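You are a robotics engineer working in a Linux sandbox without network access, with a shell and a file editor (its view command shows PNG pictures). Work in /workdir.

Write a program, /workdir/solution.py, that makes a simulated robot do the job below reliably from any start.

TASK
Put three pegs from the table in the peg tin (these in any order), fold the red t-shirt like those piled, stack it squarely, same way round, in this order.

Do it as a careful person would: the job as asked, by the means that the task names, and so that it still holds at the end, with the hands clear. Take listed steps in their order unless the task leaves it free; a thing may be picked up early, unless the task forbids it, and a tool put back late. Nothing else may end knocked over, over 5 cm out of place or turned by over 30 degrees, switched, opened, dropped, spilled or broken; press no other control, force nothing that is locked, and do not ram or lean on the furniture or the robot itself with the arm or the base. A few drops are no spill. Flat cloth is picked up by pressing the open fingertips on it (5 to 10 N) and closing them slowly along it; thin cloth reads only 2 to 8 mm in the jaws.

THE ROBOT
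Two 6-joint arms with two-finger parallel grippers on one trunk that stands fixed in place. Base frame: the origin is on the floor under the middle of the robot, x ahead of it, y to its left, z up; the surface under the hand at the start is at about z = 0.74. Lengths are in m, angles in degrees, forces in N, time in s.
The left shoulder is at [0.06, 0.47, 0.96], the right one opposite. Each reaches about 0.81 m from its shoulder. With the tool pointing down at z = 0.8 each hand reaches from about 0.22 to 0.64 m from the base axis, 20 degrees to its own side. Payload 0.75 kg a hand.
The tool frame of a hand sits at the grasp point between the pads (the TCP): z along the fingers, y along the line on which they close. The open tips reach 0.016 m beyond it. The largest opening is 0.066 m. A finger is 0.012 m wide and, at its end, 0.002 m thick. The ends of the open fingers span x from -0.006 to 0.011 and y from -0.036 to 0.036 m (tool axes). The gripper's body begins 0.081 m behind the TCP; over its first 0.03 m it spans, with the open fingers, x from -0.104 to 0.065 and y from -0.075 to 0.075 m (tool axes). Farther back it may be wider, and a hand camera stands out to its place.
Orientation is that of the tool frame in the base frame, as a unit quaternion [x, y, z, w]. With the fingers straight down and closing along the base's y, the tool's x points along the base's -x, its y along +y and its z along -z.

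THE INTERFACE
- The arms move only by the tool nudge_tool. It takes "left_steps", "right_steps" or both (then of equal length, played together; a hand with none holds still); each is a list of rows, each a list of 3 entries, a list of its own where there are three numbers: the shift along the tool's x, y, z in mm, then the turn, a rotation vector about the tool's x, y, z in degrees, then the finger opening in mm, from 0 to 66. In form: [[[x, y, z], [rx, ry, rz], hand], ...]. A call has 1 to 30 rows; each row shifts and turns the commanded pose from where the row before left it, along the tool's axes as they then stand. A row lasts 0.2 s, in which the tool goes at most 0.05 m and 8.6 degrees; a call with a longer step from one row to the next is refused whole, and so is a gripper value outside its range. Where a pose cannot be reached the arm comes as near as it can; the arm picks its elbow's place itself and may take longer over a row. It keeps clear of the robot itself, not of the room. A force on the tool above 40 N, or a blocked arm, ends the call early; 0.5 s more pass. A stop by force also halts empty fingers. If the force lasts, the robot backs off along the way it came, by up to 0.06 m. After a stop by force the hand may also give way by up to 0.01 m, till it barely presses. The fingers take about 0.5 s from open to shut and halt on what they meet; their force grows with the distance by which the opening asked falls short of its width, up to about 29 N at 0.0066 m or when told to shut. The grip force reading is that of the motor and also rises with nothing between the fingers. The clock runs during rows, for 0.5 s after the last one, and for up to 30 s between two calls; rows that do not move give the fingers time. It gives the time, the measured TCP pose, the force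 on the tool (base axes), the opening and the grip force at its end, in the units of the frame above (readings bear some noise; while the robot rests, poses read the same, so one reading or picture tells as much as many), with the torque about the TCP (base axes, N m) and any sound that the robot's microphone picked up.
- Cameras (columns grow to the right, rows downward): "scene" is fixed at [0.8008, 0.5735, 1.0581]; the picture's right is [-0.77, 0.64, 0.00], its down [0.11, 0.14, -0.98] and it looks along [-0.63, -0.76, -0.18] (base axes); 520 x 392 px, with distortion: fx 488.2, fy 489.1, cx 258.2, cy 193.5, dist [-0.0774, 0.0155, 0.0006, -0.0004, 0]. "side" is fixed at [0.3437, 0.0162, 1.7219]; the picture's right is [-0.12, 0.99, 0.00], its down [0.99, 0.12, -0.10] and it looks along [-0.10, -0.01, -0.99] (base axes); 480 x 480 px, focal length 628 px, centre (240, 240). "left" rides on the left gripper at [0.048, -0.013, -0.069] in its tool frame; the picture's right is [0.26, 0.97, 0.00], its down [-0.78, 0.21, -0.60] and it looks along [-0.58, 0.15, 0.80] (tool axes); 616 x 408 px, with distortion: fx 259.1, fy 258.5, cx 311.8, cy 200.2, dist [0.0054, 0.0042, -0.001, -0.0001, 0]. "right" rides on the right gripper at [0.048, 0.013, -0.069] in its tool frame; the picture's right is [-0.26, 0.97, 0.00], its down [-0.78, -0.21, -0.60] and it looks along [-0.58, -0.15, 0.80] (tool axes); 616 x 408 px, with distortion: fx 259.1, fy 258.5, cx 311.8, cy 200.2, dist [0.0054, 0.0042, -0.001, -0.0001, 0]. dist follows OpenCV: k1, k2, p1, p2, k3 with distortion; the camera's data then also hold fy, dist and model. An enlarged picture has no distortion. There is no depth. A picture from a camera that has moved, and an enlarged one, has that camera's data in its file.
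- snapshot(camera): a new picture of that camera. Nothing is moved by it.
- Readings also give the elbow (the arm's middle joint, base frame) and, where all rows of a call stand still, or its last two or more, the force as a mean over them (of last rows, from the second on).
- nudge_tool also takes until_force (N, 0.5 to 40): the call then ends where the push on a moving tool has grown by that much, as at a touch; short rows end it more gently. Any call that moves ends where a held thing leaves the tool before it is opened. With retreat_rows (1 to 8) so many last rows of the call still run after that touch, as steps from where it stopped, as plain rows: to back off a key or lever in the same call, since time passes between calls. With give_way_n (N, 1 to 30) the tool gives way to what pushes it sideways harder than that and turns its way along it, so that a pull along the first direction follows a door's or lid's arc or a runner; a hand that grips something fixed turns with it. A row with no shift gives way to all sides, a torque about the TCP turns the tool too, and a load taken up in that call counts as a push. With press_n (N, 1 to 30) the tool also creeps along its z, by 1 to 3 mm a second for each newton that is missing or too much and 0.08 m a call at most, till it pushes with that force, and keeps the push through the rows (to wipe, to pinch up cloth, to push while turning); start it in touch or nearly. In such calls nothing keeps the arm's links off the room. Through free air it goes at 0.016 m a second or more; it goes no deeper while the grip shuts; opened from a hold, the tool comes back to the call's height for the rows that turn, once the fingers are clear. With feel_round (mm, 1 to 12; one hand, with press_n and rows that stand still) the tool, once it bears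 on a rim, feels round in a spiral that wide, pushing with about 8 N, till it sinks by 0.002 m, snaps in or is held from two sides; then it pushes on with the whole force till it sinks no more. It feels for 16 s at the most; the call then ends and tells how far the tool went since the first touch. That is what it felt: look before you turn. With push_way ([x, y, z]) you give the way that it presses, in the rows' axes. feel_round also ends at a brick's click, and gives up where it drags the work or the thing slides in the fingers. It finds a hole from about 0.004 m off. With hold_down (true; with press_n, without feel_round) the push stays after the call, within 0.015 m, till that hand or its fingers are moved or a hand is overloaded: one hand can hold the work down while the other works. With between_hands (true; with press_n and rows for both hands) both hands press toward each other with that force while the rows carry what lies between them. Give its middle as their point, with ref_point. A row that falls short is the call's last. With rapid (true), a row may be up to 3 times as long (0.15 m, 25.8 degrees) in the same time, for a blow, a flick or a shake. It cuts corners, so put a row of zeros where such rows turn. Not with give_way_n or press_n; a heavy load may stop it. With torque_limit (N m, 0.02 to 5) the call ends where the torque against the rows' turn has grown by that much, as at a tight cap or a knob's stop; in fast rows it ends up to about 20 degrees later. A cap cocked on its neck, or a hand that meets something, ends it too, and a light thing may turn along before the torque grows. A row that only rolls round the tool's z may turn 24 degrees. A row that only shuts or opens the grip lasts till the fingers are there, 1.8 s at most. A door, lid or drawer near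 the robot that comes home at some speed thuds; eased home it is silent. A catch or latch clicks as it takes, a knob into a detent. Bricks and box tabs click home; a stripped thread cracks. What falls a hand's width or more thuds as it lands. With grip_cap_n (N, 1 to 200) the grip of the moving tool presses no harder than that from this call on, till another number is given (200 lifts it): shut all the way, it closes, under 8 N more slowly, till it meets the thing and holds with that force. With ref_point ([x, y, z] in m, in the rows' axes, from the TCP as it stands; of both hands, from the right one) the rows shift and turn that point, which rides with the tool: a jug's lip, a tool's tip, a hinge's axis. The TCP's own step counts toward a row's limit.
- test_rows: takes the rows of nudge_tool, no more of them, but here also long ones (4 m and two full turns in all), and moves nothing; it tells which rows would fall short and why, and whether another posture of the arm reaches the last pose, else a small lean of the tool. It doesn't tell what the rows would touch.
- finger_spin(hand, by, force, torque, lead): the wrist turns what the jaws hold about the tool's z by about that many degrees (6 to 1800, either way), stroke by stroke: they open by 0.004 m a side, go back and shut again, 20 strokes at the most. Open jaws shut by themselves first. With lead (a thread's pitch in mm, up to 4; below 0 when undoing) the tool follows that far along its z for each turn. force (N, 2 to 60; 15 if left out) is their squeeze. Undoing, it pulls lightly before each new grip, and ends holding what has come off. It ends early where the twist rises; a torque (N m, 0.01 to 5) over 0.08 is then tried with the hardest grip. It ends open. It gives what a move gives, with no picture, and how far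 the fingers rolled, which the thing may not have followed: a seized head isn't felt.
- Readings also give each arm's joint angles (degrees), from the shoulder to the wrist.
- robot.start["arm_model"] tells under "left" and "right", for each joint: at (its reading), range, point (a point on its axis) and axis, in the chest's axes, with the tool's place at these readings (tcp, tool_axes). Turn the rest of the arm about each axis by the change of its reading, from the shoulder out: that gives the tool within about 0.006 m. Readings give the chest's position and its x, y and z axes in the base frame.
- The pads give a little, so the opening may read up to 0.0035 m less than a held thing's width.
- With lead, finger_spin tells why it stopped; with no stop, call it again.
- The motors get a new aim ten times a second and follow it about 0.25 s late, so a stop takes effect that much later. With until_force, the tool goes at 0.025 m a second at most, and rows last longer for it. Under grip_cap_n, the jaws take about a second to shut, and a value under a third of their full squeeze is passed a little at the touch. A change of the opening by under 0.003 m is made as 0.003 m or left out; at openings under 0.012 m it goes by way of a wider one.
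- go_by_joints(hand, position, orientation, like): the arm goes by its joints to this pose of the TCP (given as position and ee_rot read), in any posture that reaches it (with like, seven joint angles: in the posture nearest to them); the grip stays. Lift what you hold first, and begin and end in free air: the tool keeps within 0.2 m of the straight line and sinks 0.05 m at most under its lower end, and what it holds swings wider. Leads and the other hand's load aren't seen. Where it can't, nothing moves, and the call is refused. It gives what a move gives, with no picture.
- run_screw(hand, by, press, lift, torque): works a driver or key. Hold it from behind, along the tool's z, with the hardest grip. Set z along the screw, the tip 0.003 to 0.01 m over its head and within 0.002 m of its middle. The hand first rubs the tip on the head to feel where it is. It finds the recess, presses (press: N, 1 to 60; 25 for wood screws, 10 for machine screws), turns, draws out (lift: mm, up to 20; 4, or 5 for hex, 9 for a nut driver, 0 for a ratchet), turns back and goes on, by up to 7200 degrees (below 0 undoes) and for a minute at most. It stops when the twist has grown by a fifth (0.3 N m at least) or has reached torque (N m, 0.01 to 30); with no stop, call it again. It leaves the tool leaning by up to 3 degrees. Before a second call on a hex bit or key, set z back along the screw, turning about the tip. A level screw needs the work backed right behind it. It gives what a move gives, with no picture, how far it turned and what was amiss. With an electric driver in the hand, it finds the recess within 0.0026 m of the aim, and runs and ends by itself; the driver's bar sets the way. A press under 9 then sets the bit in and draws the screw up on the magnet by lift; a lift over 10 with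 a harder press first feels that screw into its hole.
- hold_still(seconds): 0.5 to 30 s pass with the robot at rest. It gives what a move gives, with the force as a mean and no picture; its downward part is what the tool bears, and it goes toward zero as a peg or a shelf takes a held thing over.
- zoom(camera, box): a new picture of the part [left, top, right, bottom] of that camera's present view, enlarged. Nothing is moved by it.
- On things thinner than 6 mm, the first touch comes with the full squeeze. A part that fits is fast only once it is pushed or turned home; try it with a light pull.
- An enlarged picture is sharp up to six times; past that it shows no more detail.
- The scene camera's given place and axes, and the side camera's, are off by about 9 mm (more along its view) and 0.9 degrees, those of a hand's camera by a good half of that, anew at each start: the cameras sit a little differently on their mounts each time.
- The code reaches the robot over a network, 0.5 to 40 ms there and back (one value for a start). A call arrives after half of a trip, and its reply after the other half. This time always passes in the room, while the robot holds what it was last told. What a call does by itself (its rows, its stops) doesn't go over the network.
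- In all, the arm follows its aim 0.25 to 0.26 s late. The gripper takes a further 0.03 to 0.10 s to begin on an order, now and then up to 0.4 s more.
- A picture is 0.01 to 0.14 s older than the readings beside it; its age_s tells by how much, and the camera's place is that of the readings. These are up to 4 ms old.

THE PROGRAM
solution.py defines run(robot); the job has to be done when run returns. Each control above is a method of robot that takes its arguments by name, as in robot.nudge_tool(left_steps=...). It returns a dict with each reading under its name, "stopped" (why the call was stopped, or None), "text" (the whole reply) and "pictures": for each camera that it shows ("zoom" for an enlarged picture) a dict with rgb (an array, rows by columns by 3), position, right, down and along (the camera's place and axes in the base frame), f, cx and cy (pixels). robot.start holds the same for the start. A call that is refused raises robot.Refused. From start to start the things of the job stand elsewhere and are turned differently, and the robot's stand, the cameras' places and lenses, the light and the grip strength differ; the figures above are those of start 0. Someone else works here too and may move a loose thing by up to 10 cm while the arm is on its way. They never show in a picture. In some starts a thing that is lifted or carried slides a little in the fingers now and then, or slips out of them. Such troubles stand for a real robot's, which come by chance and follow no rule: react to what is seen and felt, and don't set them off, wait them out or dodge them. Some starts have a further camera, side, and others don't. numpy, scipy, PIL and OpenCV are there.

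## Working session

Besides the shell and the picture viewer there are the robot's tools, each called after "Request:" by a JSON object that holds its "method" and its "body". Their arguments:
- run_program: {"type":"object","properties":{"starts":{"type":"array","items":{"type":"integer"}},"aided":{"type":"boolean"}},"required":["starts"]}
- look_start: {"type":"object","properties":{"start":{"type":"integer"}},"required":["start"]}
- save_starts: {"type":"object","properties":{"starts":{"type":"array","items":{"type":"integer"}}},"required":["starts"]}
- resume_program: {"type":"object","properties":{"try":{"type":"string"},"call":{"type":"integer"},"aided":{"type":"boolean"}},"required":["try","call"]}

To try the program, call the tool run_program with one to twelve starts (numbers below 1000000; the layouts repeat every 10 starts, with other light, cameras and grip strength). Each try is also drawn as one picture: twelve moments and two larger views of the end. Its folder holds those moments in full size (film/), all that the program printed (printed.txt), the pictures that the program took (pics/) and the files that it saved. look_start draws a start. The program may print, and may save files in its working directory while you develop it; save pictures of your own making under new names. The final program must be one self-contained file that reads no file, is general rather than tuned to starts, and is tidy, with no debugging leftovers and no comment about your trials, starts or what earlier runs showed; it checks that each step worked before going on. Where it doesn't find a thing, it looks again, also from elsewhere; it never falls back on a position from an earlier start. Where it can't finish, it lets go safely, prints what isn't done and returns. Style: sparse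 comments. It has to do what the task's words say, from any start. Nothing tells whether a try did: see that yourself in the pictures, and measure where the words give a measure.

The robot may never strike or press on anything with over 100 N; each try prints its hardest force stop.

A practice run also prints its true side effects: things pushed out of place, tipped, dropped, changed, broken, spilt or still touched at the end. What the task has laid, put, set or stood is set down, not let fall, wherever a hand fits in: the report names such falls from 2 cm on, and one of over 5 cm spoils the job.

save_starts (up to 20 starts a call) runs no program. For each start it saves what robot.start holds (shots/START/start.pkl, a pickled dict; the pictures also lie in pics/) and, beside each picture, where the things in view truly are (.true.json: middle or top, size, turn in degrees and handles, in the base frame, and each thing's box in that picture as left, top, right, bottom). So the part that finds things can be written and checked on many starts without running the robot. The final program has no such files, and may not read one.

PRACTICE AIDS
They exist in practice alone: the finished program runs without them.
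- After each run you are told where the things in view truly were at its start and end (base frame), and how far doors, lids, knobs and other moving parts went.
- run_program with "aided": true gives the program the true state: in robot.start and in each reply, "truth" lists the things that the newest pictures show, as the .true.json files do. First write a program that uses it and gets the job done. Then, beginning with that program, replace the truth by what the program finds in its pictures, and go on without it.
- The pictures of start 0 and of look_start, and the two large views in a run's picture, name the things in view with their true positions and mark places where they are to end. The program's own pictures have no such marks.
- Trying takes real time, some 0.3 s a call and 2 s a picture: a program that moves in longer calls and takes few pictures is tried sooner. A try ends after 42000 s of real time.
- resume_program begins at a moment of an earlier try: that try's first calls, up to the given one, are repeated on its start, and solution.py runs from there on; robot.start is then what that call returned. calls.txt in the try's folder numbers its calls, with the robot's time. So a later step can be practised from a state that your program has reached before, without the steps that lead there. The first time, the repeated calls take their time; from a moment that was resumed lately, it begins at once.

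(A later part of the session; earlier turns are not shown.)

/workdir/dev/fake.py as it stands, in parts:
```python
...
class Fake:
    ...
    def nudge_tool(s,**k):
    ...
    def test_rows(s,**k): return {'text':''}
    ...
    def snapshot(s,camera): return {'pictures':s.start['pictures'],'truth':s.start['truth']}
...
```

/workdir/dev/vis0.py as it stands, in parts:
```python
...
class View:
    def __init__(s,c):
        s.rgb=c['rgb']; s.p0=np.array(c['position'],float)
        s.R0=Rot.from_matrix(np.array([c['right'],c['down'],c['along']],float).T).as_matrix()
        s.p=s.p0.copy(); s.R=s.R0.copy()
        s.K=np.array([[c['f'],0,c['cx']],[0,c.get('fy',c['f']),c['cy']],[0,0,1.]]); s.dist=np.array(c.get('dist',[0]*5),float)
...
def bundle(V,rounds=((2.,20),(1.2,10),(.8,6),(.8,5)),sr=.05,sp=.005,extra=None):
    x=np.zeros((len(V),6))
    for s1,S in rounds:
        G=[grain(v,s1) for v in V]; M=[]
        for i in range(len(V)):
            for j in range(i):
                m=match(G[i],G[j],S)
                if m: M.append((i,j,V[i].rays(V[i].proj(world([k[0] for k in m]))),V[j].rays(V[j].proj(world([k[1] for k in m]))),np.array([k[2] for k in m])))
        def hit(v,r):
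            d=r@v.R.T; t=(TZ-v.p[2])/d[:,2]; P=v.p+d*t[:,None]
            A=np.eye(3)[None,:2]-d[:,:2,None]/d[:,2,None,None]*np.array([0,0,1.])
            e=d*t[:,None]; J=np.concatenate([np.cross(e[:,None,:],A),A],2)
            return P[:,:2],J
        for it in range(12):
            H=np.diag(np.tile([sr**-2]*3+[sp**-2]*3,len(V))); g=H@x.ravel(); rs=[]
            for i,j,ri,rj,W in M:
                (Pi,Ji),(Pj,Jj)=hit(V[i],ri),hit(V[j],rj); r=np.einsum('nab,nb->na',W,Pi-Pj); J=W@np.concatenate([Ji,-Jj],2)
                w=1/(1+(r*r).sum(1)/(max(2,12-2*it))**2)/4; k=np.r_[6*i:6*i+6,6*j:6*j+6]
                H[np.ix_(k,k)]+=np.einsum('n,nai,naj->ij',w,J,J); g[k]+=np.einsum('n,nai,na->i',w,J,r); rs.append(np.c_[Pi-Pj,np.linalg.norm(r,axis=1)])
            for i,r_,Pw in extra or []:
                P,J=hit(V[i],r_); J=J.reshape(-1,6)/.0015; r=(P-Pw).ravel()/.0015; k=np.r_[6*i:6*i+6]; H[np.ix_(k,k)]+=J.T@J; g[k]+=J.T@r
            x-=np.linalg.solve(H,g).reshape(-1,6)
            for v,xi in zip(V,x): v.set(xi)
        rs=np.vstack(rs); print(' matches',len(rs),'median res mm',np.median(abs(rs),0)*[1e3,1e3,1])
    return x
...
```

View /workdir/tmp/a.png

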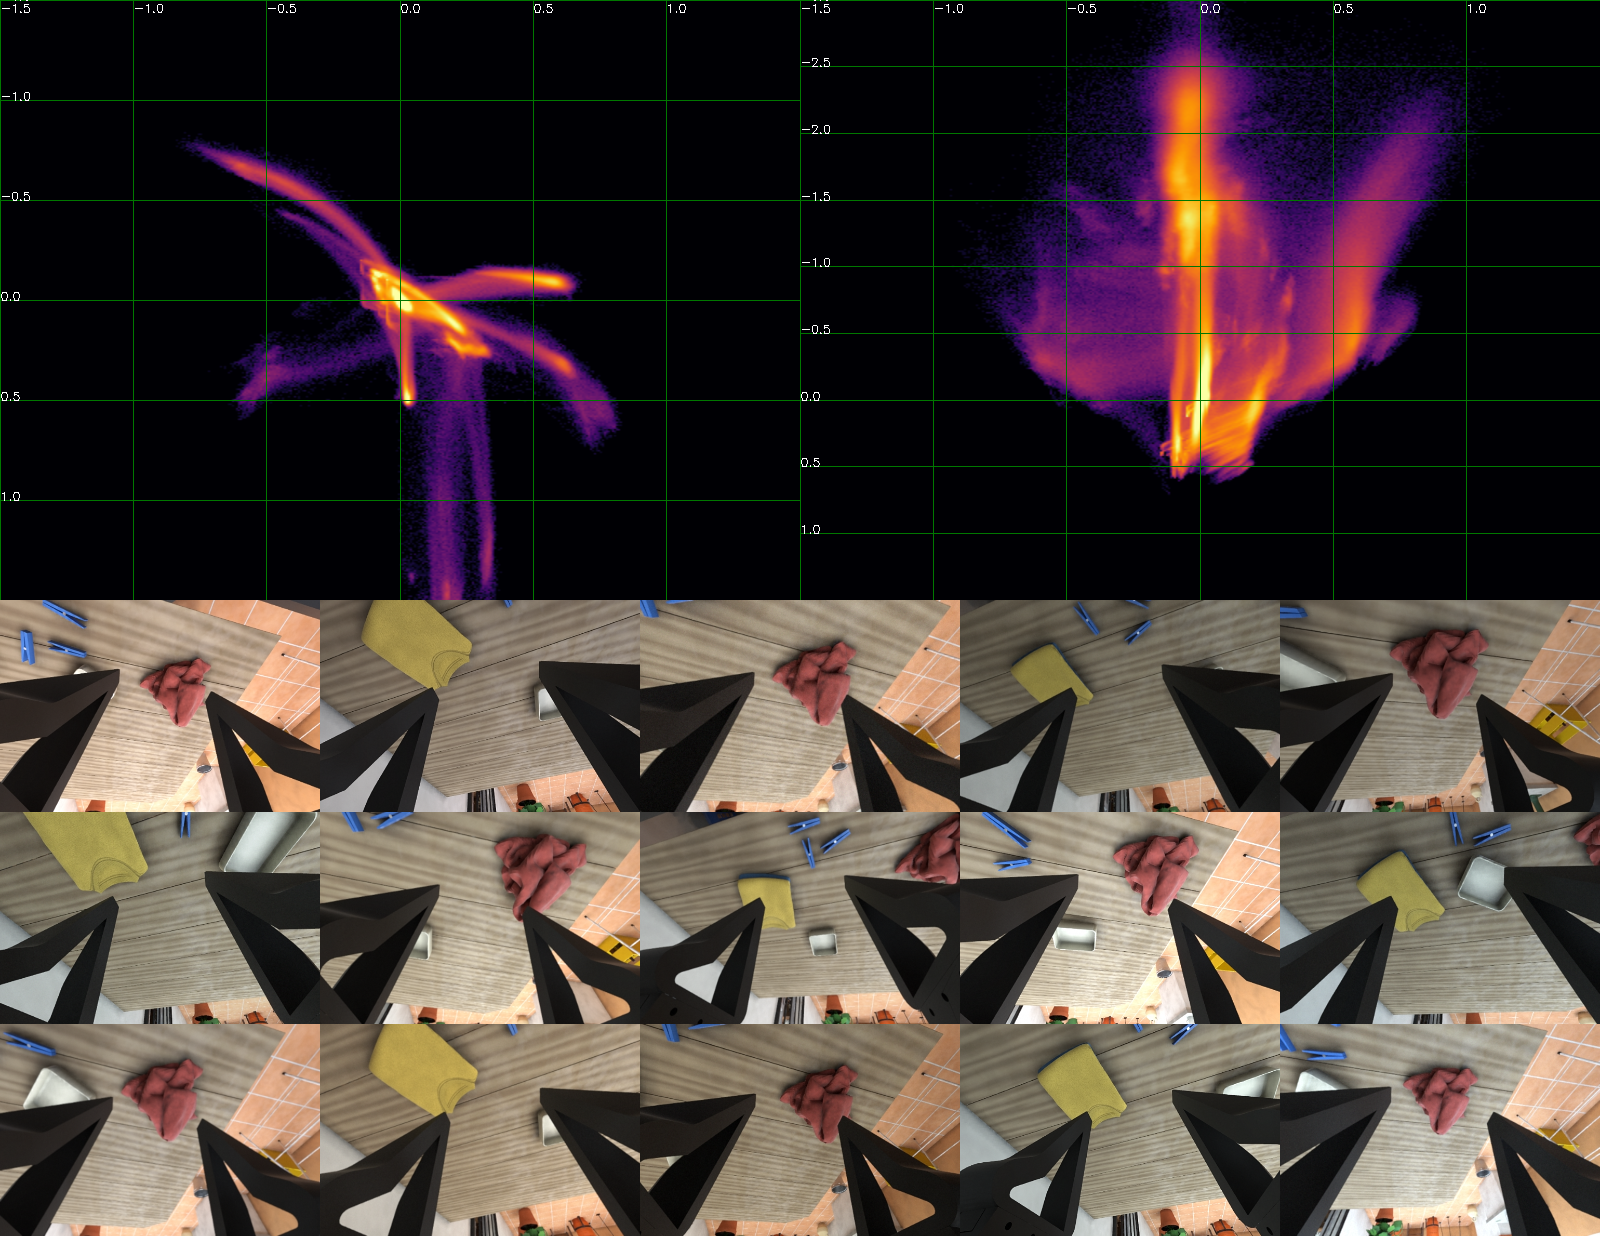

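```bash
mkdir -p /workdir/src && cd /workdir && cat > src/a_core.py <<'E'
"""Puts the pegs in the tin, then folds the red t-shirt and stacks it on the pile.

A pose is [x, y, z, yaw, lean_x, lean_y] of the point between the fingertips. With yaw 0 the
fingers close along y; the lean (degrees) is the way they point off the vertical.
A place is [x, y, angle] of a thing on the table.
"""
import cv2
import numpy as np
from scipy import ndimage
from scipy.optimize import minimize
from scipy.spatial.transform import Rotation

HANDS = ("left", "right")
SIDE = {"left": 1, "right": -1}
TABLE = 0.74
TIP = np.array([0.002, 0.0, 0.016])
DOWN = np.diag([-1.0, 1.0, -1.0])
UP = np.array([0.0, 0.0, 1.0, 0.0, 0.0, 0.0])
OPEN = 66.0


class GiveUp(Exception):
    pass


def norm(v):
    return np.linalg.norm(v, axis=-1)


def unit(v):
    return v / norm(v)


def way(degrees):
    return np.stack([np.cos(np.radians(degrees)), np.sin(np.radians(degrees))], -1)


def bearing(v):
    return np.degrees(np.arctan2(v[..., 1], v[..., 0]))


def wrap(angle, about=0.0, period=360.0):
    return (angle - about + period / 2) % period - period / 2 + about


def spin(vector):
    return cv2.Rodrigues(np.asarray(vector, float))[0]


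def to_table(place, points):
    c, s = way(place[2])
    return np.asarray(points, float) @ [[c, s], [-s, c]] + place[:2]


def to_thing(place, points):
    c, s = way(place[2])
    return (np.asarray(points, float) - place[:2]) @ [[c, -s], [s, c]]


def pose(xy, z, yaw, lean=0.0, toward=None):
    return np.r_[xy[0], xy[1], z, yaw, lean * way(yaw if toward is None else toward)]


def raised(p, z):
    return np.r_[p[:2], z, p[3:]]


def frame(p):
    """The TCP and the tool's axes for a pose."""
    axes = spin(np.radians([p[5], -p[4], 0])) @ spin([0, 0, np.radians(p[3])]) @ DOWN
    return p[:3] - axes @ TIP, axes


# ---------------------------------------------------------------- arms

class Arm:
    """An arm's geometry, with the offsets of its six joints and of its camera's mount."""

    def __init__(self, name, start):
        model = start["arm_model"][name]
        points = np.array(model["point"])
        self.shoulder = points[1] + start["chest position"]
        self.upper = norm(points[3] - points[1])
        self.fore = norm(points[5] - points[3])
        self.hand = norm(model["tcp"] - points[5])
        self.offsets = np.zeros(12)

    def heading(self, xy):
        return bearing(np.asarray(xy)[..., :2] - self.shoulder[:2])

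    def radius(self, xy):
        return norm(np.asarray(xy)[..., :2] - self.shoulder[:2])

    def joints(self, tcp, axes):
        """A point on each joint's axis, and the axes."""
        wrist = tcp - self.hand * axes[:, 2]
        reach = wrist - self.shoulder
        across = unit(np.cross([0, 0, 1], reach))
        cosine = (self.upper ** 2 + reach @ reach - self.fore ** 2) / (2 * self.upper * norm(reach))
        elbow = self.shoulder + self.upper * spin(-across * np.arccos(min(cosine, 1))) @ unit(reach)
        fore = unit(wrist - elbow)
        bend = np.cross(fore, axes[:, 2])
        bend = unit(bend * np.sign(bend @ across) + 0.02 * across)
        return (np.array([self.shoulder, self.shoulder, elbow, wrist, wrist, wrist]),
                np.array([[0, 0, 1], across, across, fore, bend, axes[:, 2]]))

    def bend(self, tcp, axes, sign=1):
        """The turn and shift that take the hand from as read to as it is (or back, with -1)."""
        turn, shift = np.eye(3), np.zeros(3)
        for point, axis, angle in zip(*self.joints(tcp, axes), sign * self.offsets):
            step = spin(axis * angle)
            turn, shift = turn @ step, turn @ (point - step @ point) + shift
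        return turn, shift

    def command(self, p):
        tcp, axes = frame(p)
        turn, shift = self.bend(tcp, axes, -1)
        return turn @ tcp + shift, turn @ axes

    def true_pose(self, tcp, axes):
        turn, shift = self.bend(tcp, axes)
        tcp, axes = turn @ tcp + shift, turn @ axes
        lean = np.degrees(np.arccos(min(-axes[2, 2], 1))) * way(bearing(axes[:, 2]))
        upright = spin(np.radians([-lean[1], lean[0], 0])) @ axes
        yaw = wrap(bearing(-upright[:, 0]), self.heading(tcp - self.hand * axes[:, 2]))
        return np.r_[tcp + axes @ TIP, yaw, lean]

    def reaches(self, p, margin=0.008):
        tcp, axes = self.command(p)
        (_, _, elbow, wrist, _, _), (_, _, _, fore, _, along) = self.joints(tcp, axes)
        return (norm(wrist - self.shoulder) < self.upper + self.fore - 0.002 - margin
                and elbow[2] - self.shoulder[2] > self.upper * np.cos(np.radians(79))
                and fore @ along > np.cos(np.radians(122))
                and abs(p[3] - self.heading(wrist)) < 160)

    def leaning(self, xy, z, yaw, least=0, most=46, toward=None):
        """The most upright pose there that is in reach, or None."""
        poses = (pose(xy, z, yaw, lean, toward) for lean in range(int(least), most, 2))
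        return next((p for p in poses if self.reaches(p)), None)


def leg(poses=None, grip=None, speed=0.22, rows=1):
    """A part of a move: the poses and openings to end with, by hand."""
    return poses or {}, grip or {}, speed, rows


class Body:
    """Moves the hands between true poses and takes their pictures."""

    def __init__(self, robot):
        self.robot = robot
        self.now = robot.start
        self.arm = {h: Arm(h, robot.start) for h in HANDS}
        self.sent = {h: self.reading(h) for h in HANDS}
        self.grip = {h: OPEN for h in HANDS}

    def reading(self, hand):
        return (np.array(self.now[hand + "_position"]),
                Rotation.from_quat(self.now[hand + "_ee_rot"]).as_matrix())

    def at(self, hand):
        return self.arm[hand].true_pose(*self.reading(hand))

    def aim(self, hand):
        return self.arm[hand].true_pose(*self.sent[hand])

    def width(self, hand):
        return self.now[hand + "_gripper_width"]

    def lag(self, hand):
        """What must be added to a pose to make up for the joints' friction."""
        return np.r_[np.clip((self.aim(hand) - self.at(hand))[:2], -0.012, 0.012), 0, 0, 0, 0]

    def plan(self, legs, stride=1):
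        """For each hand that moves, its rows, each with the command that it ends at."""
        hands = [h for h in HANDS if any(h in poses or h in grip for poses, grip, _, _ in legs)]
        aim = {h: self.aim(h) for h in hands}
        sent, opening = dict(self.sent), dict(self.grip)
        plan = {h: [] for h in hands}
        for poses, grip, speed, count in legs:
            goal = {h: poses.get(h, aim[h]) for h in hands}
            for h in hands:
                change = goal[h] - aim[h]
                count = max(count, norm(change[:3]) / (0.2 * speed * stride))
                count = max(count, norm(change[3:]) / (7.8 * stride))
            count = int(np.ceil(count))
            for h in hands:
                widths = np.linspace(opening[h], grip.get(h, opening[h]), count + 1)
                for p, width in zip(np.linspace(aim[h], goal[h], count + 1)[1:], widths[1:]):
                    (was, axes), (tcp, new) = sent[h], self.arm[h].command(p)
                    shift = 1000 * (tcp - was) @ axes
                    turn = np.degrees(Rotation.from_matrix(axes.T @ new).as_rotvec())
                    if stride == 1:
                        shift *= min(1, 49.5 / (norm(shift) + 1e-9))
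                        turn *= min(1, 8.5 / (norm(turn) + 1e-9))
                    sent[h] = was + axes @ shift / 1000, axes @ spin(np.radians(turn))
                    plan[h].append(([shift.tolist(), turn.tolist(), float(width)], sent[h]))
                aim[h], opening[h] = goal[h], widths[-1]
        return plan

    def can(self, *legs):
        rows = {h + "_steps": [row for row, _ in rows][:30] for h, rows in self.plan(legs, 4).items()}
        try:
            return "fall short" not in self.robot.test_rows(**rows)["text"]
        except self.robot.Refused:
            return False

    def move(self, *legs, **options):
        """Plays the legs; False if the move was stopped or fell short."""
        plan = self.plan(legs)
        for first in range(0, len(next(iter(plan.values()))), 30):
            part = {h: rows[first:first + 30] for h, rows in plan.items()}
            try:
                self.now = self.robot.nudge_tool(
                    **{h + "_steps": [row for row, _ in rows] for h, rows in part.items()}, **options)
            except self.robot.Refused:
                return False
            arrived = not self.now["stopped"]
            for h, rows in part.items():
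                (_, _, self.grip[h]), self.sent[h] = rows[-1]
                (tcp, axes), (aim, wanted) = self.reading(h), self.sent[h]
                arrived &= norm(tcp - aim) < 0.04 and np.trace(axes.T @ wanted) > 2.97
            if not arrived:
                for h in part:
                    self.sent[h] = self.reading(h)
                    if self.width(h) > 0.025:
                        self.grip[h] = min(1000 * self.width(h), OPEN)
                return False
        return True

    def travel(self, poses, grip=None, height=TABLE + 0.1):
        """Goes to the poses, keeping the fingertips above that height on the way."""
        legs = []
        if any(self.aim(h)[2] < height - 0.01 for h in poses):
            legs.append(leg({h: raised(self.aim(h), max(height, self.aim(h)[2])) for h in poses}))
        legs.append(leg({h: raised(p, max(height, p[2])) for h, p in poses.items()}, grip))
        if any(p[2] < height for p in poses.values()):
            legs.append(leg(poses))
        return self.move(*legs)

    def look(self, hands=HANDS):
        return [View(self.robot.snapshot(camera=h)["pictures"][h], self.arm[h], self.reading(h))
                for h in hands]


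E
cat > src/b_vision.py <<'E'
# ---------------------------------------------------------------- pictures

CELL = 0.002
CORNER = np.array([0.92, 0.5])
ROWS, COLUMNS = 390, 650


def spot(cells):
    return CORNER - CELL * np.asarray(cells, float)


def cell(xy):
    return (CORNER - np.asarray(xy, float)) / CELL


SPOTS = spot(np.moveaxis(np.mgrid[:ROWS, :COLUMNS], 0, -1))


def disc(radius):
    return cv2.getStructuringElement(cv2.MORPH_ELLIPSE, (2 * radius + 1,) * 2)


def grow(mask, radius):
    step = cv2.dilate if radius > 0 else cv2.erode
    return step(mask.astype(np.uint8), disc(abs(radius))) > 0


def blur(image, sigma):
    return cv2.GaussianBlur(image.astype(np.float32), (0, 0), sigma)


def sample(image, xy):
    return ndimage.map_coordinates(image, np.moveaxis(cell(xy), -1, 0), order=1, mode="nearest")


def largest(mask):
    labels, count = ndimage.label(mask)
    return labels == 1 + np.bincount(labels[mask], minlength=count + 2)[1:].argmax()


class View:
    """A hand camera's picture, sorted into colours as they stand against the table's."""

    def __init__(self, picture, arm, reading):
        self.arm, self.reading = arm, reading
        self.lens = np.array([[picture["f"], 0, picture["cx"]],
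                              [0, picture.get("fy", picture["f"]), picture["cy"]], [0, 0, 1]])
        self.given = (np.array(picture["position"]), Rotation.from_matrix(
            np.array([picture["right"], picture["down"], picture["along"]]).T).as_matrix())
        self.offsets = np.zeros(6)
        self.settle()
        rgb = cv2.undistort(picture["rgb"], self.lens, np.array(picture.get("dist", [0.0] * 5)))
        self.grey = np.log(rgb.mean(2) + 6).astype(np.float32)
        red, green, blue = np.moveaxis(np.log(blur(rgb, 0.9) + 6), 2, 0)
        colour = np.dstack([red - green, green - blue, (red + green + blue) / 3])
        seen = self.flat(colour)[cell([0.8, 0])[0].astype(int):cell([0.22, 0])[0].astype(int)]
        seen = seen[::3, ::3].reshape(-1, 3)
        seen = seen[(seen[:, 2] > 4) & (seen[:, 2] < 5.45) & (norm(seen[:, :2] - [0.07, 0.14]) < 0.15)]
        wood = np.median(seen, 0) if len(seen) > 50 else np.array([0.07, 0.14, 5.0])
        warm, yellow, light = np.moveaxis(colour - wood, 2, 0)
        dull = (abs(warm) < 0.25) & (abs(yellow + 0.08) < 0.25)
        self.clear = ~grow(grow((light < -2) | dull & (light < -0.85), -1), 4)
        self.red = (warm - yellow > 0.3) & (yellow < 0.12)
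        self.blue = (warm + yellow < -0.5) & (warm < -0.12)
        self.yellow = (yellow - warm > 0.19) & (yellow > 0.15)
        self.tin = dull & (warm + yellow < -0.085) & (warm < -0.02)
        self.wood = (abs(warm) < 0.07) & (abs(yellow) < 0.11) & (abs(light) < 0.7) & ~self.tin

    def settle(self):
        """Puts the camera where the offsets say it is."""
        turn, shift = self.arm.bend(*self.reading)
        tool, mount = turn @ self.reading[1], self.arm.offsets[6:]
        self.place = turn @ self.given[0] + shift + tool @ mount[3:] + self.offsets[3:]
        self.axes = spin(self.offsets[:3] + tool @ mount[:3]) @ turn @ self.given[1]

    def flat(self, image, z=TABLE):
        """The image as it falls on the level plane at that height."""
        plane = np.array([[0, -CELL, CORNER[0]], [-CELL, 0, CORNER[1]], [0, 0, z]])
        plane[:, 2] -= self.place
        out = cv2.warpPerspective(image.astype(np.float32), self.lens @ self.axes.T @ plane,
                                  (COLUMNS, ROWS), flags=cv2.INTER_LINEAR | cv2.WARP_INVERSE_MAP)
        out[SPOTS @ self.axes[:2, 2] < self.place @ self.axes[:, 2] - z * self.axes[2, 2] + 0.01] = 0
        return out

    def shows(self, mask, z=TABLE):
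        steep = norm(SPOTS - self.place[:2]) < 2.2 * (self.place[2] - z)
        return (self.flat(mask, z) > 0.98) & steep

    def rays(self, xy):
        return (np.c_[xy, np.full(len(xy), TABLE)] - self.place) @ self.axes

    def hits(self, rays):
        """Where the rays meet the table, and how that moves with the arm's and the view's offsets."""
        rays = rays @ self.axes.T
        rays *= (TABLE - self.place[2]) / rays[:, 2:]
        slide = np.eye(3)[:2] - rays[:, :2, None] / rays[:, 2, None, None] * [0, 0, 1]
        own = np.concatenate([np.cross(rays[:, None], slide), slide], 2)
        points, axes = self.arm.joints(*self.reading)
        joints = np.c_[axes, np.cross(axes, self.place - points)].T
        chain = np.c_[joints, np.kron(np.eye(2), self.reading[1]), np.eye(6)]
        return (self.place + rays)[:, :2], own @ chain

    def grain(self, sigma):
        mask = self.shows(grow(grow(self.wood, 1), -4) & self.clear).astype(np.float32)
        grey = self.flat(self.grey) * mask
        fine, coarse = (blur(grey, s) / (blur(mask, s) + 1e-4) for s in (sigma, 4 * sigma))
        return (fine - coarse) * mask, mask


def match_grain(first, second, search, size=64):
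    """Patches of the table in two views: their spots in each, and how sharply they agree."""
    def product(image, patch):
        return cv2.matchTemplate(image, patch, cv2.TM_CCORR)

    shared = cv2.blur(first[1] * second[1], (size, size))
    second = [np.pad(image, search) for image in second]
    shifts = np.moveaxis(np.mgrid[-search:search + 1, -search:search + 1], 0, -1).reshape(-1, 2)
    found = []
    for row in range(0, ROWS - size, size * 2 // 3):
        for col in range(0, COLUMNS - size, size * 2 // 3):
            if shared[row + size // 2, col + size // 2] < 0.4:
                continue
            a, a_mask = (image[row:row + size, col:col + size] for image in first)
            b, b_mask = (image[row:row + size + 2 * search, col:col + size + 2 * search] for image in second)
            score = product(b, a) / np.sqrt(np.maximum(product(b * b, a_mask) * product(b_mask, a * a), 1e-9))
            score = np.where(product(b_mask, a_mask) > 0.3 * size * size, score, 0).ravel()
            best, peak = shifts[score.argmax()], min(score.max(), 1)
            if peak < 0.55 or abs(best[0]) == search:
                continue
            weight = np.exp((score - score.max()) / (0.05 * (1.05 - peak)))
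            weight /= weight.sum()
            mean = weight @ shifts
            spread = (shifts - mean).T * weight @ (shifts - mean) + 0.15 * np.eye(2)
            spread[1, 1] += 4 * search ** 2 * (abs(best[1]) == search)
            y, x = best + search
            middle = np.argwhere(a_mask * b_mask[y:y + size, x:x + size]).mean(0) + [row, col]
            found.append((spot(middle), spot(middle + mean), np.linalg.cholesky(np.linalg.inv(spread)).T / CELL))
    return [np.array(column) for column in zip(*found)]


def calibrate(arms, views):
    """Finds the arms' offsets under which the table looks alike in all views; True if it does."""
    spread = np.r_[np.tile(np.r_[np.radians([0.7, 0.4, 0.4, 2, 2, 2.5, 0.4, 0.4, 0.4]), [0.0035] * 3], 2),
                   np.tile(np.r_[np.radians([0.12] * 3), [0.0006] * 3], len(views))]
    index = [np.r_[12 * arms.index(v.arm) + np.arange(12), 24 + 6 * k + np.arange(6)] for k, v in enumerate(views)]
    offsets = np.concatenate([thing.offsets for thing in arms + views])
    for sigma, search in ((2.2, 26), (1.6, 16), (1.1, 9), (0.8, 5)):
        grains = [view.grain(sigma) for view in views]
        pairs = [(i, j, match_grain(grains[i], grains[j], search)) for i in range(len(views)) for j in range(i)]
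        pairs = [(i, j, views[i].rays(m[0]), views[j].rays(m[1]), m[2]) for i, j, m in pairs if m]
        for tolerance in (12, 8, 6, 4, 3, 2, 2, 2):
            normal, slope, misses = np.diag(spread ** -2), offsets / spread ** 2, []
            for i, j, rays_i, rays_j, sharpness in pairs:
                (a, by_a), (b, by_b) = views[i].hits(rays_i), views[j].hits(rays_j)
                miss = np.einsum("nab,nb->na", sharpness, a - b)
                change = np.zeros((len(miss), 2, len(offsets)))
                change[..., index[i]] += sharpness @ by_a
                change[..., index[j]] -= sharpness @ by_b
                change = change.reshape(-1, len(offsets))
                weighted = change.T * np.repeat(0.25 / (1 + (norm(miss) / tolerance) ** 2), 2)
                normal += weighted @ change
                slope += weighted @ miss.ravel()
                misses.extend(norm(miss))
            offsets = offsets - np.linalg.solve(normal, slope)
            parts = np.split(offsets, np.r_[12, 24 + 6 * np.arange(len(views))])
            for thing, part in zip(arms + views, parts):
                thing.offsets = part
            for view in views:
                view.settle()
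    return len(misses) > 60 and np.percentile(misses, 75) < 1.0


def share(views, colour, z):
    """For each cell at that height: which share of the views that see it show the colour; and how many do."""
    seen = [view.shows(view.clear, z) for view in views]
    count = np.sum(seen, 0)
    shown = np.sum([view.flat(getattr(view, colour), z) * s for view, s in zip(views, seen)], 0)
    return (shown / np.maximum(count, 1)).astype(np.float32), count


def lattice(length, width, step):
    u, v = (np.linspace(-side / 2, side / 2, int(round(side / step)) + 1) for side in (length, width))
    return np.stack(np.meshgrid(u, v), -1).reshape(-1, 2)


def box_depth(points, length, width, rounding=0.0):
    """How far inside a box with round corners the points lie; below 0 outside."""
    over = abs(points) - [length / 2 - rounding, width / 2 - rounding]
    return rounding - norm(np.maximum(over, 0)) - np.minimum(over.max(-1), 0)


def refine(evidence, points, weights, place, reach=0.006):
    """The place near this one where the weighted points gather most evidence, and how much."""
    scale = np.array([reach, reach, np.degrees(reach / norm(points).max())])
    best = minimize(lambda d: -weights @ sample(evidence, to_table(place + d * scale, points)), np.zeros(3),
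                    method="Nelder-Mead",
                    options={"initial_simplex": np.r_[np.zeros((1, 3)), np.eye(3)], "xatol": 0.05, "fatol": 1})
    return place + best.x * scale, -best.fun


def search(evidence, points, weights, angles, allowed, shrink=2):
    """The same, among all the allowed cells and the angles."""
    small = blur(evidence, shrink / 2)[::shrink, ::shrink]
    half = int(norm(points).max() / CELL / shrink) + 2
    best = -np.inf, None
    for angle in angles:
        kernel = np.zeros((2 * half + 1,) * 2, np.float32)
        at = np.rint(half - to_table([0, 0, angle], points) / CELL / shrink).astype(int)
        np.add.at(kernel, tuple(at.T), weights)
        score = cv2.filter2D(small, -1, kernel, borderType=cv2.BORDER_CONSTANT)
        score[~allowed[::shrink, ::shrink]] = -1e9
        if score.max() > best[0]:
            best = score.max(), np.r_[spot(shrink * np.array(np.unravel_index(score.argmax(), score.shape))), angle]
    return refine(blur(evidence, 0.8), points, weights, best[1], CELL * shrink)


def contrast(inside, outside):
    return inside / inside.sum() - outside / outside.sum()


# ---------------------------------------------------------------- things

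PEG = np.array([0.08, 0.018, 0.016])
TIN = np.array([0.138, 0.108, 0.04])
TIN_FLOOR = TABLE + 0.004
WORK_AREA = (SPOTS[..., 0] > 0.17) & (SPOTS[..., 0] < 0.86)


def find_pegs(views, tin, near=None):
    """The places of the pegs that lie on the table outside the tin."""
    blue, _ = share(views, "blue", TABLE + 0.7 * PEG[2])
    cloth = share(views, "yellow", TABLE + 0.02)[0] > 0.6
    evidence = np.maximum(2 * blue - 1, 0) * (box_depth(to_thing(tin, SPOTS), *TIN[:2]) < 0)
    allowed = WORK_AREA & ~grow(grow(cloth, -2), 7)
    if near is not None:
        allowed &= norm(SPOTS - near[:2]) < 0.03
    points = lattice(0.11, 0.046, 0.002)
    depth = box_depth(points, *PEG[:2])
    weights = contrast(depth > 0, depth < -0.003)
    pegs = []
    while len(pegs) < 6:
        place, score = search(evidence, points, weights, range(0, 180, 12), allowed)
        if score < 0.42:
            break
        pegs.append(place)
        evidence[box_depth(to_thing(place, SPOTS), *PEG[:2]) > -0.004] = 0
    return pegs


def find_tin(views, near=None):
    """The tin's place by its colour, then by the bright line of its rim; None if it isn't seen."""
    z = TABLE + TIN[2]
    tin, count = share(views, "tin", z)
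    wood, _ = share(views, "wood", z)
    points = lattice(0.19, 0.16, 0.004)
    depth = box_depth(points, *TIN[:2], 0.012)
    allowed = WORK_AREA if near is None else norm(SPOTS - near[:2]) < 0.14
    place, score = search(tin - wood, points, contrast(depth > 0, depth < 0), range(0, 180, 10), allowed, 3)
    if score < 0.6:
        return None
    seen = [view.shows(view.clear, z) for view in views]
    greys = [view.flat(view.grey, z) for view in views]
    ridge = sum(np.clip(blur(g, 0.7) - blur(g, 2.5), -0.12, 0.12) * grow(s, -3) for g, s in zip(greys, seen))
    points = lattice(0.15, 0.12, 0.001)
    points = points[abs(box_depth(points, *TIN[:2], 0.012) - 0.001) < 0.0006]
    place, _ = search(ridge / np.maximum(count, 1), points, np.ones(len(points)) / len(points),
                      place[2] + np.arange(-12, 13, 2), norm(SPOTS - place[:2]) < 0.025, 1)
    return place


E
cat > tmp/d1.py <<'E'
exec(open('src/a_core.py').read()+open('src/b_vision.py').read())
import pickle,sys,time
np.set_printoptions(precision=1,suppress=True,linewidth=200)
for s in map(int,sys.argv[1:]):
    L=[e for e in pickle.load(open(f'runs/004_start{s}/log.pkl','rb'))]; st=pickle.load(open(f'shots/{s}/start.pkl','rb'))
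    T={(t['name'],tuple(t.get('top',t.get('centre'))[:2]),t.get('yaw')) for e in L for t in e['truth']}
    T|={('pivot',tuple(t['pivot'][:2]),0) for e in L for t in e['truth'] if 'pivot' in t}
    for sub in ([0,1,2,3,4,5,6,7,8],[0,4,5,6,7]):
        arms={h:Arm(h,st) for h in HANDS}; t0=time.time()
        V=[View(e['pic'],arms[e['cam']],(np.array(e['state'][e['cam']+'_position']),Rotation.from_quat(e['state'][e['cam']+'_ee_rot']).as_matrix())) for k,e in enumerate(L[:18]) if k//2 in sub]
        t1=time.time(); ok=calibrate(list(arms.values()),V); t2=time.time()
        tin=find_tin(V); pg=find_pegs(V,tin); t3=time.time()
        def err(p,n):
            c=min([t for t in T if t[0]==n],key=lambda t:norm(np.array(t[1])-p[:2])); return np.r_[(p[:2]-c[1])*1e3,wrap(p[2]-c[2],0,180)][:2 if n=='pivot' else 3]
        print(s,ok,np.array([t1-t0,t2-t1,t3-t2]),'tin',err(tin,'peg tin'),'pegs',*[err(p,'pivot') for p in pg])
        for a in arms.values(): print('     ',np.degrees(a.offsets[:9]),a.offsets[9:]*1e3)
E
export OMP_NUM_THREADS=1; (python tmp/d1.py 0 1 2 > tmp/o1.txt 2>&1 & python tmp/d1.py 3 4 9 > tmp/o2.txt 2>&1; wait); cat tmp/o1.txt tmp/o2.txt
```

```text
0 True [ 0.4 15.5  1.2] tin [ 2.4  5.6 -0. ] pegs [2.3 6.5] [0.6 3.4] [1.6 1.1] [-204.7 -164. ] [-180. -164.] [-100.4  141. ]
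      [ 0.8  0.1  0.2 -0.6  0.7  1.1  0.1  0.1  0.1] [ 2.2 -2.  -0.6]
      [ 0.5 -0.1  0.1 -0.2 -1.4  0.3 -0.3 -0.   0.1] [ 3.1 -4.9 -1.8]
0 True [0.2 6.2 0.9] tin [2.4 5.9 0. ] pegs [2.2 8.1] [1.5 1.1] [1.2 3.3] [-111.    75.8] [-204.6 -164.1] [-101.7  150.7]
      [ 0.7  0.2  0.2 -0.6  0.7  1.1  0.   0.1  0. ] [ 2.2 -1.9 -0.9]
      [ 0.4 -0.1  0.  -0.2 -1.3  0.3 -0.2 -0.1  0.1] [ 3.2 -4.3 -1.1]
1 True [ 0.3 17.9  0.9] tin [2.3 6.8 0.8] pegs [3.2 2.6] [2.2 0.7] [0.4 0.7]
      [ 1.1 -0.3 -0.1 -1.9  1.6  1.2  1.   0.4  0. ] [-0.4 -3.1 -4. ]
      [ 0.2  0.  -0.3  0.7 -0.9 -0.5 -0.1 -0.  -0. ] [-1.5  0.5 -0.8]
1 True [0.2 6.6 0.8] tin [1.  6.8 0.7] pegs [3.2 3.4] [2.1 0.6] [-0.1  0.6] [429.3 497.4]
      [ 1.  -0.3 -0.1 -1.8  1.6  1.1  1.   0.3  0. ] [-0.4 -2.7 -3.5]
      [ 0.3  0.  -0.2  0.7 -1.  -0.6 -0.1 -0.1 -0. ] [-1.2  0.6 -1. ]
2 True [ 0.3 19.   1. ] tin [11.9  1.  -0.5] pegs [11.7  1.6] [10.   2.2] [10.2  3.3]
      [ 0.3 -0.3  0.1 -1.2 -3.   3.2 -0.3 -0.2  0.2] [-0.4 -5.9 -6.3]
      [-1.2  0.  -0.   2.8 -2.4  2.6  0.4  0.1  0. ] [-6.1 -3.5  8.9]
2 True [0.2 6.7 0.8] tin [12.5  0.5 -0.4] pegs [10.5  4.1] [9.5 3.4] [11.   1.1]
      [ 0.3 -0.3  0.1 -1.2 -3.   3.2 -0.3 -0.2  0.1] [ 0.1 -5.1 -6.3]
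      [-1.1  0.1 -0.   2.8 -2.5  2.7  0.5  0.1  0.1] [-5.7 -3.4  7.5]
3 True [ 0.4 15.2  1.2] tin [ 2.9 -1.3 -0.1] pegs [1.9 0.5] [0.2 2.9] [-2.  -1.1] [-128.  -192.1] [-82.4 -19.6] [-101.1 -138.3]
      [-0.8  0.2 -0.1  0.8 -2.6 -1.   0.  -0.3 -0. ] [-2.8 -1.   0.6]
      [-1.4 -0.1 -0.2  2.6  0.9 -0.1 -0.5  0.3  0. ] [ 1.4 -1.6 -4.7]
3 True [0.2 5.7 1. ] tin [ 3.1 -1.  -0.2] pegs [2.6 1.7] [-1.8 -1.2] [0.1 3.1] [-128.  -190.5] [-82.6 -19.2]
      [-0.9  0.2  0.1  0.8 -2.8 -0.9  0.  -0.4 -0. ] [-2.5 -0.1  0.3]
      [-1.5 -0.1 -0.1  2.6  0.9 -0.  -0.4  0.3  0. ] [ 1.7 -1.1 -4.4]
4 True [ 0.4 16.5  1.1] tin [-3.4 -0.4 -0.3] pegs [-2.4 -0.9] [-5.6  2. ] [-4.9  1. ] [-156.   101.8] [ -80. -251.] [-105.3   26.9]
      [-0.4 -0.  -0.   1.   1.3 -1.3  0.2 -0.1 -0.1] [2.6 1.6 1.7]
      [ 0.7  0.1  0.  -2.3  1.2 -0.5  0.1 -0.2 -0. ] [-0.7  2.2 -1.9]
4 True [0.2 6.  0.9] tin [-4.   0.  -0.3] pegs [-3.7 -0.9] [-6.2  2.8] [-105.    82.9] [-5.   3.3] [-155.    98.1] [ -83.1 -251.4]
      [-0.4 -0.1 -0.2  1.   1.6 -1.4  0.2  0.  -0.1] [2.  0.8 2.3]
      [ 0.8  0.2  0.  -2.3  1.1 -0.5  0.1 -0.2 -0. ] [-0.7  1.9 -2.3]
9 True [ 0.4 17.3  1. ] tin [-3.6  4.6 -0.4] pegs [-1.9  1.6] [-5.3  5.3] [-4.   5.1]
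      [ 0.8  0.3  0.1 -1.1  1.9 -2.9  0.1  0.1 -0.1] [-1.9 -0.2 -4.5]
      [ 0.3  0.1  0.2 -0.1 -0.2  4.6 -0.2 -0.1  0.1] [ 2.9  2.  -3.3]
9 True [0.2 7.  0.8] tin [-3.5  5.4  0. ] pegs [-2.2  1.1] [-5.8  5.6] [-4.   6.2]
      [ 0.8  0.3  0.2 -1.   1.9 -2.9  0.1  0.1 -0.1] [-1.7 -0.4 -5. ]
      [ 0.3  0.2  0.1 -0.1 -0.1  4.6 -0.2 -0.1  0.1] [ 3.3  2.  -4.1]
```

```bash
cd /workdir; cat > tmp/d2.py <<'E'
exec(open('src/a_core.py').read()+open('src/b_vision.py').read())
import pickle
rows=[]
for h in HANDS:
  ims=[]
  for s in (0,2,3,9):
    st=pickle.load(open(f'shots/{s}/start.pkl','rb')); v=View(st['pictures'][h],Arm(h,st),(np.array(st[h+'_position']),Rotation.from_quat(st[h+'_ee_rot']).as_matrix()))
    im=np.uint8(np.clip((np.exp(v.grey)/255)**.6*255,0,255)); im=cv2.cvtColor(cv2.resize(im,None,fx=4,fy=4,interpolation=cv2.INTER_CUBIC),cv2.COLOR_GRAY2BGR); cs=[]
    for y in(-1,1):
        for k,(x,yy) in enumerate(((.011,.033),(.006,.033),(-.006,.033),(.006,.036))):
            P=v.reading[0]+v.reading[1]@[x,y*yy,.016]; u=v.lens@((P-v.place)@v.axes); u=u[:2]/u[2]*4+1.5
            cv2.circle(im,tuple(np.int32(u)),3,[(0,0,255),(0,255,0),(255,0,0),(0,255,255)][k],-1)
            if k==1: c=np.int32(u)
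        cs.append(im[c[1]-120:c[1]+180,c[0]-100:c[0]+100])
    ims.append(np.hstack(cs))
  rows.append(np.hstack(ims))
cv2.imwrite('tmp/a.png',np.vstack(rows))
E
python tmp/d2.py
```

```text
(no output)
```

View /workdir/tmp/a.png

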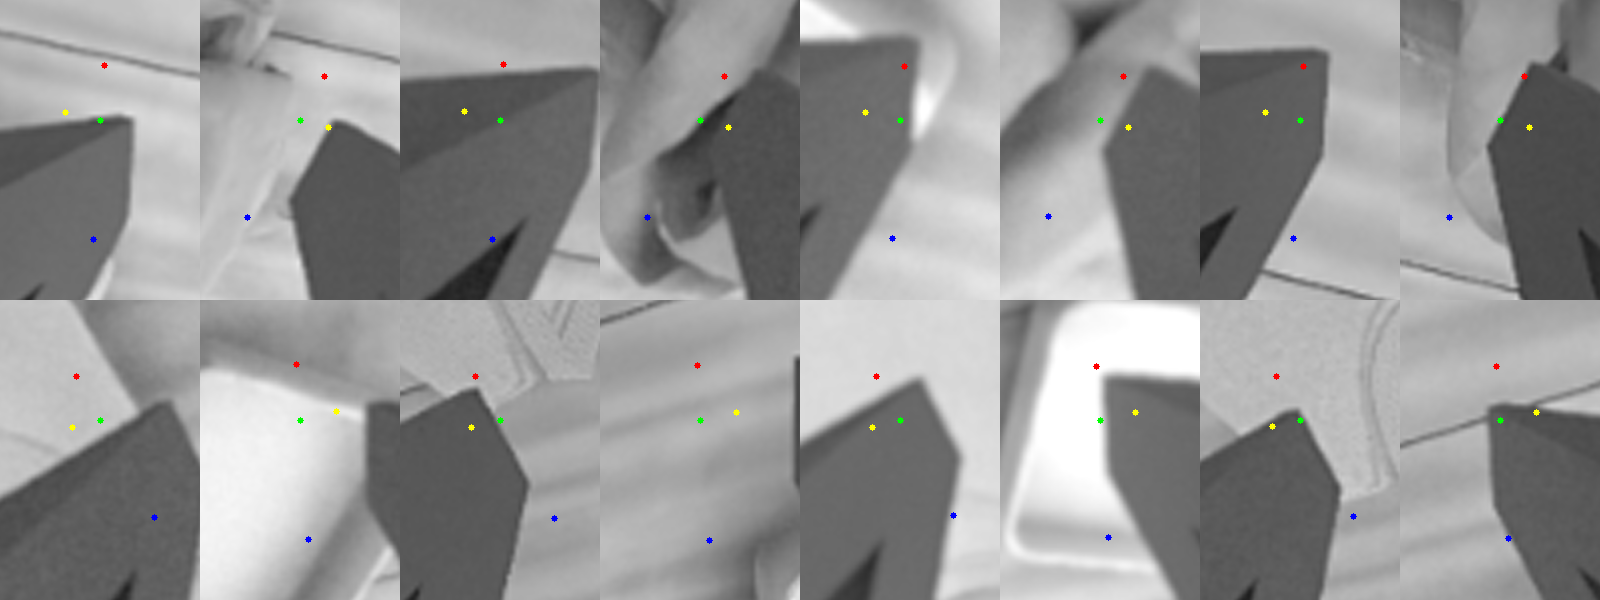

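```bash
cd /workdir; python - <<'E'
s=open('src/b_vision.py').read()
s=s.replace('''        self.clear = ~grow(grow((light < -2) | dull & (light < -0.85), -1), 4)
''','''        self.dark = (light < -2) | dull & (light < -0.85)
        self.clear = ~grow(grow(self.dark, -1), 4)
''')
s=s.replace('''        rays = rays @ self.axes.T
        rays *= (TABLE - self.place[2]) / rays[:, 2:]
        slide = np.eye(3)[:2] - rays[:, :2, None] / rays[:, 2, None, None] * [0, 0, 1]
        own = np.concatenate([np.cross(rays[:, None], slide), slide], 2)
        points, axes = self.arm.joints(*self.reading)
        joints = np.c_[axes, np.cross(axes, self.place - points)].T
        chain = np.c_[joints, np.kron(np.eye(2), self.reading[1]), np.eye(6)]
        return (self.place + rays)[:, :2], own @ chain
''','''        spots, change = meet_plane(self.place, rays @ self.axes.T, TABLE)
        points, axes = self.arm.joints(*self.reading)
        joints = np.c_[axes, np.cross(axes, self.place - points)].T
        return spots, change @ np.c_[joints, np.kron(np.eye(2), self.reading[1]), np.eye(6)]
''')
s=s.replace('''class View:''','''def meet_plane(origin, rays, z):
    """Where rays meet a plane of constant z, and how that moves as their origin turns and shifts."""
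    rays = rays * (z - origin[2]) / rays[:, 2:]
    slide = np.eye(3)[:2] - rays[:, :2, None] / rays[:, 2, None, None] * [0, 0, 1]
    return (origin + rays)[:, :2], np.concatenate([np.cross(rays[:, None], slide), slide], 2)


class View:''',1)
s=s.replace('''def calibrate(arms, views):''','''def sight_fingertips(views):
    """How far the open fingers' corners are seen from their places, and how the mount changes that."""
    view = views[0]
    tcp, tool = view.reading
    fingers = grow(grow(np.all([v.dark for v in views], 0), -1), 1)
    rows, columns = np.nonzero(fingers)
    rays = np.c_[columns, rows, np.ones(len(rows))] @ (tool.T @ view.given[1] @ np.linalg.inv(view.lens)).T
    spots, change = meet_plane((view.given[0] - tcp) @ tool, rays, TIP[2])
    found = []
    for side in (1, -1):
        corner = np.array([0.008, 0.033 * side])
        k = np.argmax(spots @ [1, -side] - (norm(spots - corner) > 0.025))
        found.append(((spots[k] - corner), change[k]))
    return np.concatenate([miss for miss, _ in found]), np.vstack([change for _, change in found])


def calibrate(arms, views):''')
s=s.replace('''    for sigma, search in ((2.2''','''    seen, by_mount = np.zeros(8), np.zeros((8, len(offsets)))
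    for k, arm in enumerate(arms):
        miss, change = sight_fingertips([view for view in views if view.arm is arm])
        if abs(miss).max() < 0.02 and norm(miss[:2] - miss[2:]) < 0.008:
            seen[4 * k:4 * k + 4], by_mount[4 * k:4 * k + 4, 12 * k + 6:12 * k + 12] = miss / 0.0005, change / 0.0005
    for sigma, search in ((2.2''')
s=s.replace('''            normal, slope, misses = np.diag(spread ** -2), offsets / spread ** 2, []
''','''            normal = np.diag(spread ** -2) + by_mount.T @ by_mount
            slope = offsets / spread ** 2 + by_mount.T @ (seen + by_mount @ offsets)
            misses = []
''')
s=s.replace('''    allowed = WORK_AREA & ~grow(grow(cloth, -2), 7)
''','''    allowed = WORK_AREA & ~grow(grow(cloth, -2), 12) & (blur(share(views, "wood", TABLE)[0], 10) > 0.25)
''')
open('src/b_vision.py','w').write(s)
E
cat > tmp/d3.py <<'E'
exec(open('src/a_core.py').read()+open('src/b_vision.py').read())
import pickle
np.set_printoptions(precision=1,suppress=True,linewidth=200)
for h in HANDS:
  M=[];T=[]
  for s in range(40):
    st=pickle.load(open(f'shots/{s}/start.pkl','rb')); v=View(st['pictures'][h],Arm(h,st),(np.array(st[h+'_position']),Rotation.from_quat(st[h+'_ee_rot']).as_matrix()))
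    m,J=sight_fingertips([v]); t=np.linalg.lstsq(J[:,3:],-m,rcond=None)[0]; M.append(m*1e3); T.append(np.r_[t,norm(m+J[:,3:]@t)]*1e3)
  M=np.array(M);T=np.array(T); ok=T[:,3]<1.5; print(ok.sum(),M[ok].mean(0),M[ok].std(0),T[ok].mean(0),T[ok].std(0),abs(T[ok]).max(0)); print(T[[0,1,2,3,4,9]])
E
python tmp/d3.py; sed -i 's/for sub in (\[0,1,2,3,4,5,6,7,8\],\[0,4,5,6,7\])/for sub in ([0,4,5,6,7],)/' tmp/d1.py
export OMP_NUM_THREADS=1; (python tmp/d1.py 0 1 2 > tmp/o1.txt 2>&1 & python tmp/d1.py 3 4 9 > tmp/o2.txt 2>&1; wait); cat tmp/o1.txt tmp/o2.txt
```

```text
14 [ 1.4 -0.5  1.7  0.5] [5.2 4.6 5.3 3.6] [-0.8 -0.2 -2.   0.3] [5.8 2.8 8.6 0.3] [11.8  5.7 20.2  1.2]
[[  14.9  -25.   -36.9    6.5]
 [  -0.9   -5.7   -3.4    0.2]
 [ -14.6   -4.4    1.4   14.9]
 [ -20.5    1.4   12.4    7.1]
 [  23.2  -23.7 -106.4    2.9]
 [  -3.6   -1.2   -0.9    0. ]]
16 [3.6 1.  3.5 2. ] [7.7 5.1 7.9 5.4] [-3.1 -1.1 -3.3  0.3] [ 6.6  4.1 16.4  0.2] [22.3  7.7 64.2  0.7]
[[ 12.2   9.8 -32.5   8.1]
 [ -2.   -0.5  -0.3   0.6]
 [ -6.   -4.6  11.1   0.2]
 [-11.5   1.8 -16.9  12.6]
 [ -0.6   1.9  -1.    0.6]
 [  1.7   0.8  -0.1   0.3]]
0 True [0.3 6.3 1.2] tin [2.4 5.3 0. ] pegs [2.4 7.1] [1.7 0.3] [1.5 2.6] [-183.4 -195. ] [-195.7 -145.6] [-90.9 170.9]
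      [ 0.7  0.   0.2 -0.6  0.8  1.   0.1  0.1  0.2] [ 1.1 -1.7  1.4]
      [ 0.5 -0.   0.  -0.2 -1.3  0.4 -0.3 -0.1 -0. ] [ 3.7 -6.2 -0.8]
1 True [0.2 7.2 1. ] tin [0.5 7.  0.7] pegs [3.6 3.1] [2.4 0.5] [-0.   0.2] [427.8 497. ]
      [ 1.1 -0.4 -0.1 -1.9  1.7  0.8  1.   0.4  0.3] [-1.6 -2.9 -2. ]
      [ 0.4 -0.  -0.2  0.7 -1.  -0.7 -0.2 -0.   0.1] [-1.7 -1.1  0.1]
2 True [0.2 6.8 0.9] tin [11.3 -0.3 -0.3] pegs [10.3  3.5] [9.2 2.9] [10.7  0.7]
      [ 0.2 -0.4  0.2 -1.2 -2.9  3.1 -0.3 -0.2  0.3] [-1.3 -5.1 -4.3]
      [-1.2  0.1  0.   2.8 -2.4  2.7  0.5  0.1  0.1] [-5.7 -3.3  7.8]
3 True [0.2 5.9 1. ] tin [ 2.6 -1.3 -0.1] pegs [3.  1.4] [-1.2 -1.4] [0.5 3. ] [-105.4 -222. ] [-127.9 -171.9]
      [-0.8  0.   0.2  0.7 -2.7 -0.7 -0.  -0.3 -0.2] [-4.8 -0.6  2.9]
      [-1.4 -0.2 -0.1  2.6  0.9  0.1 -0.5  0.3 -0.2] [ 0.6 -3.  -3. ]
4 True [0.2 6.1 1. ] tin [-6.1  0.  -0.5] pegs [-4.  -0.5] [-7.2  3.4] [-5.   4.9] [ -84.6 -249.7] [-105.    81.9]
      [-0.5 -0.2 -0.3  1.   1.7 -1.6  0.2 -0.   0.1] [2.9 1.3 5.4]
      [ 0.8  0.  -0.1 -2.2  1.4 -0.3  0.1 -0.2 -0.1] [-0.4  2.2  0.8]
9 True [0.2 7.2 0.8] tin [-5.5  5.8  0.1] pegs [-2.2  1. ] [-6.2  5.4] [-4.   5.1]
      [ 0.8  0.   0.2 -1.1  2.  -3.1  0.1  0.1  0. ] [-3.3 -0.8 -1.8]
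      [ 0.4  0.1  0.1 -0.1 -0.1  4.8 -0.3 -0.1 -0.1] [ 2.7  0.2 -1.5]
```

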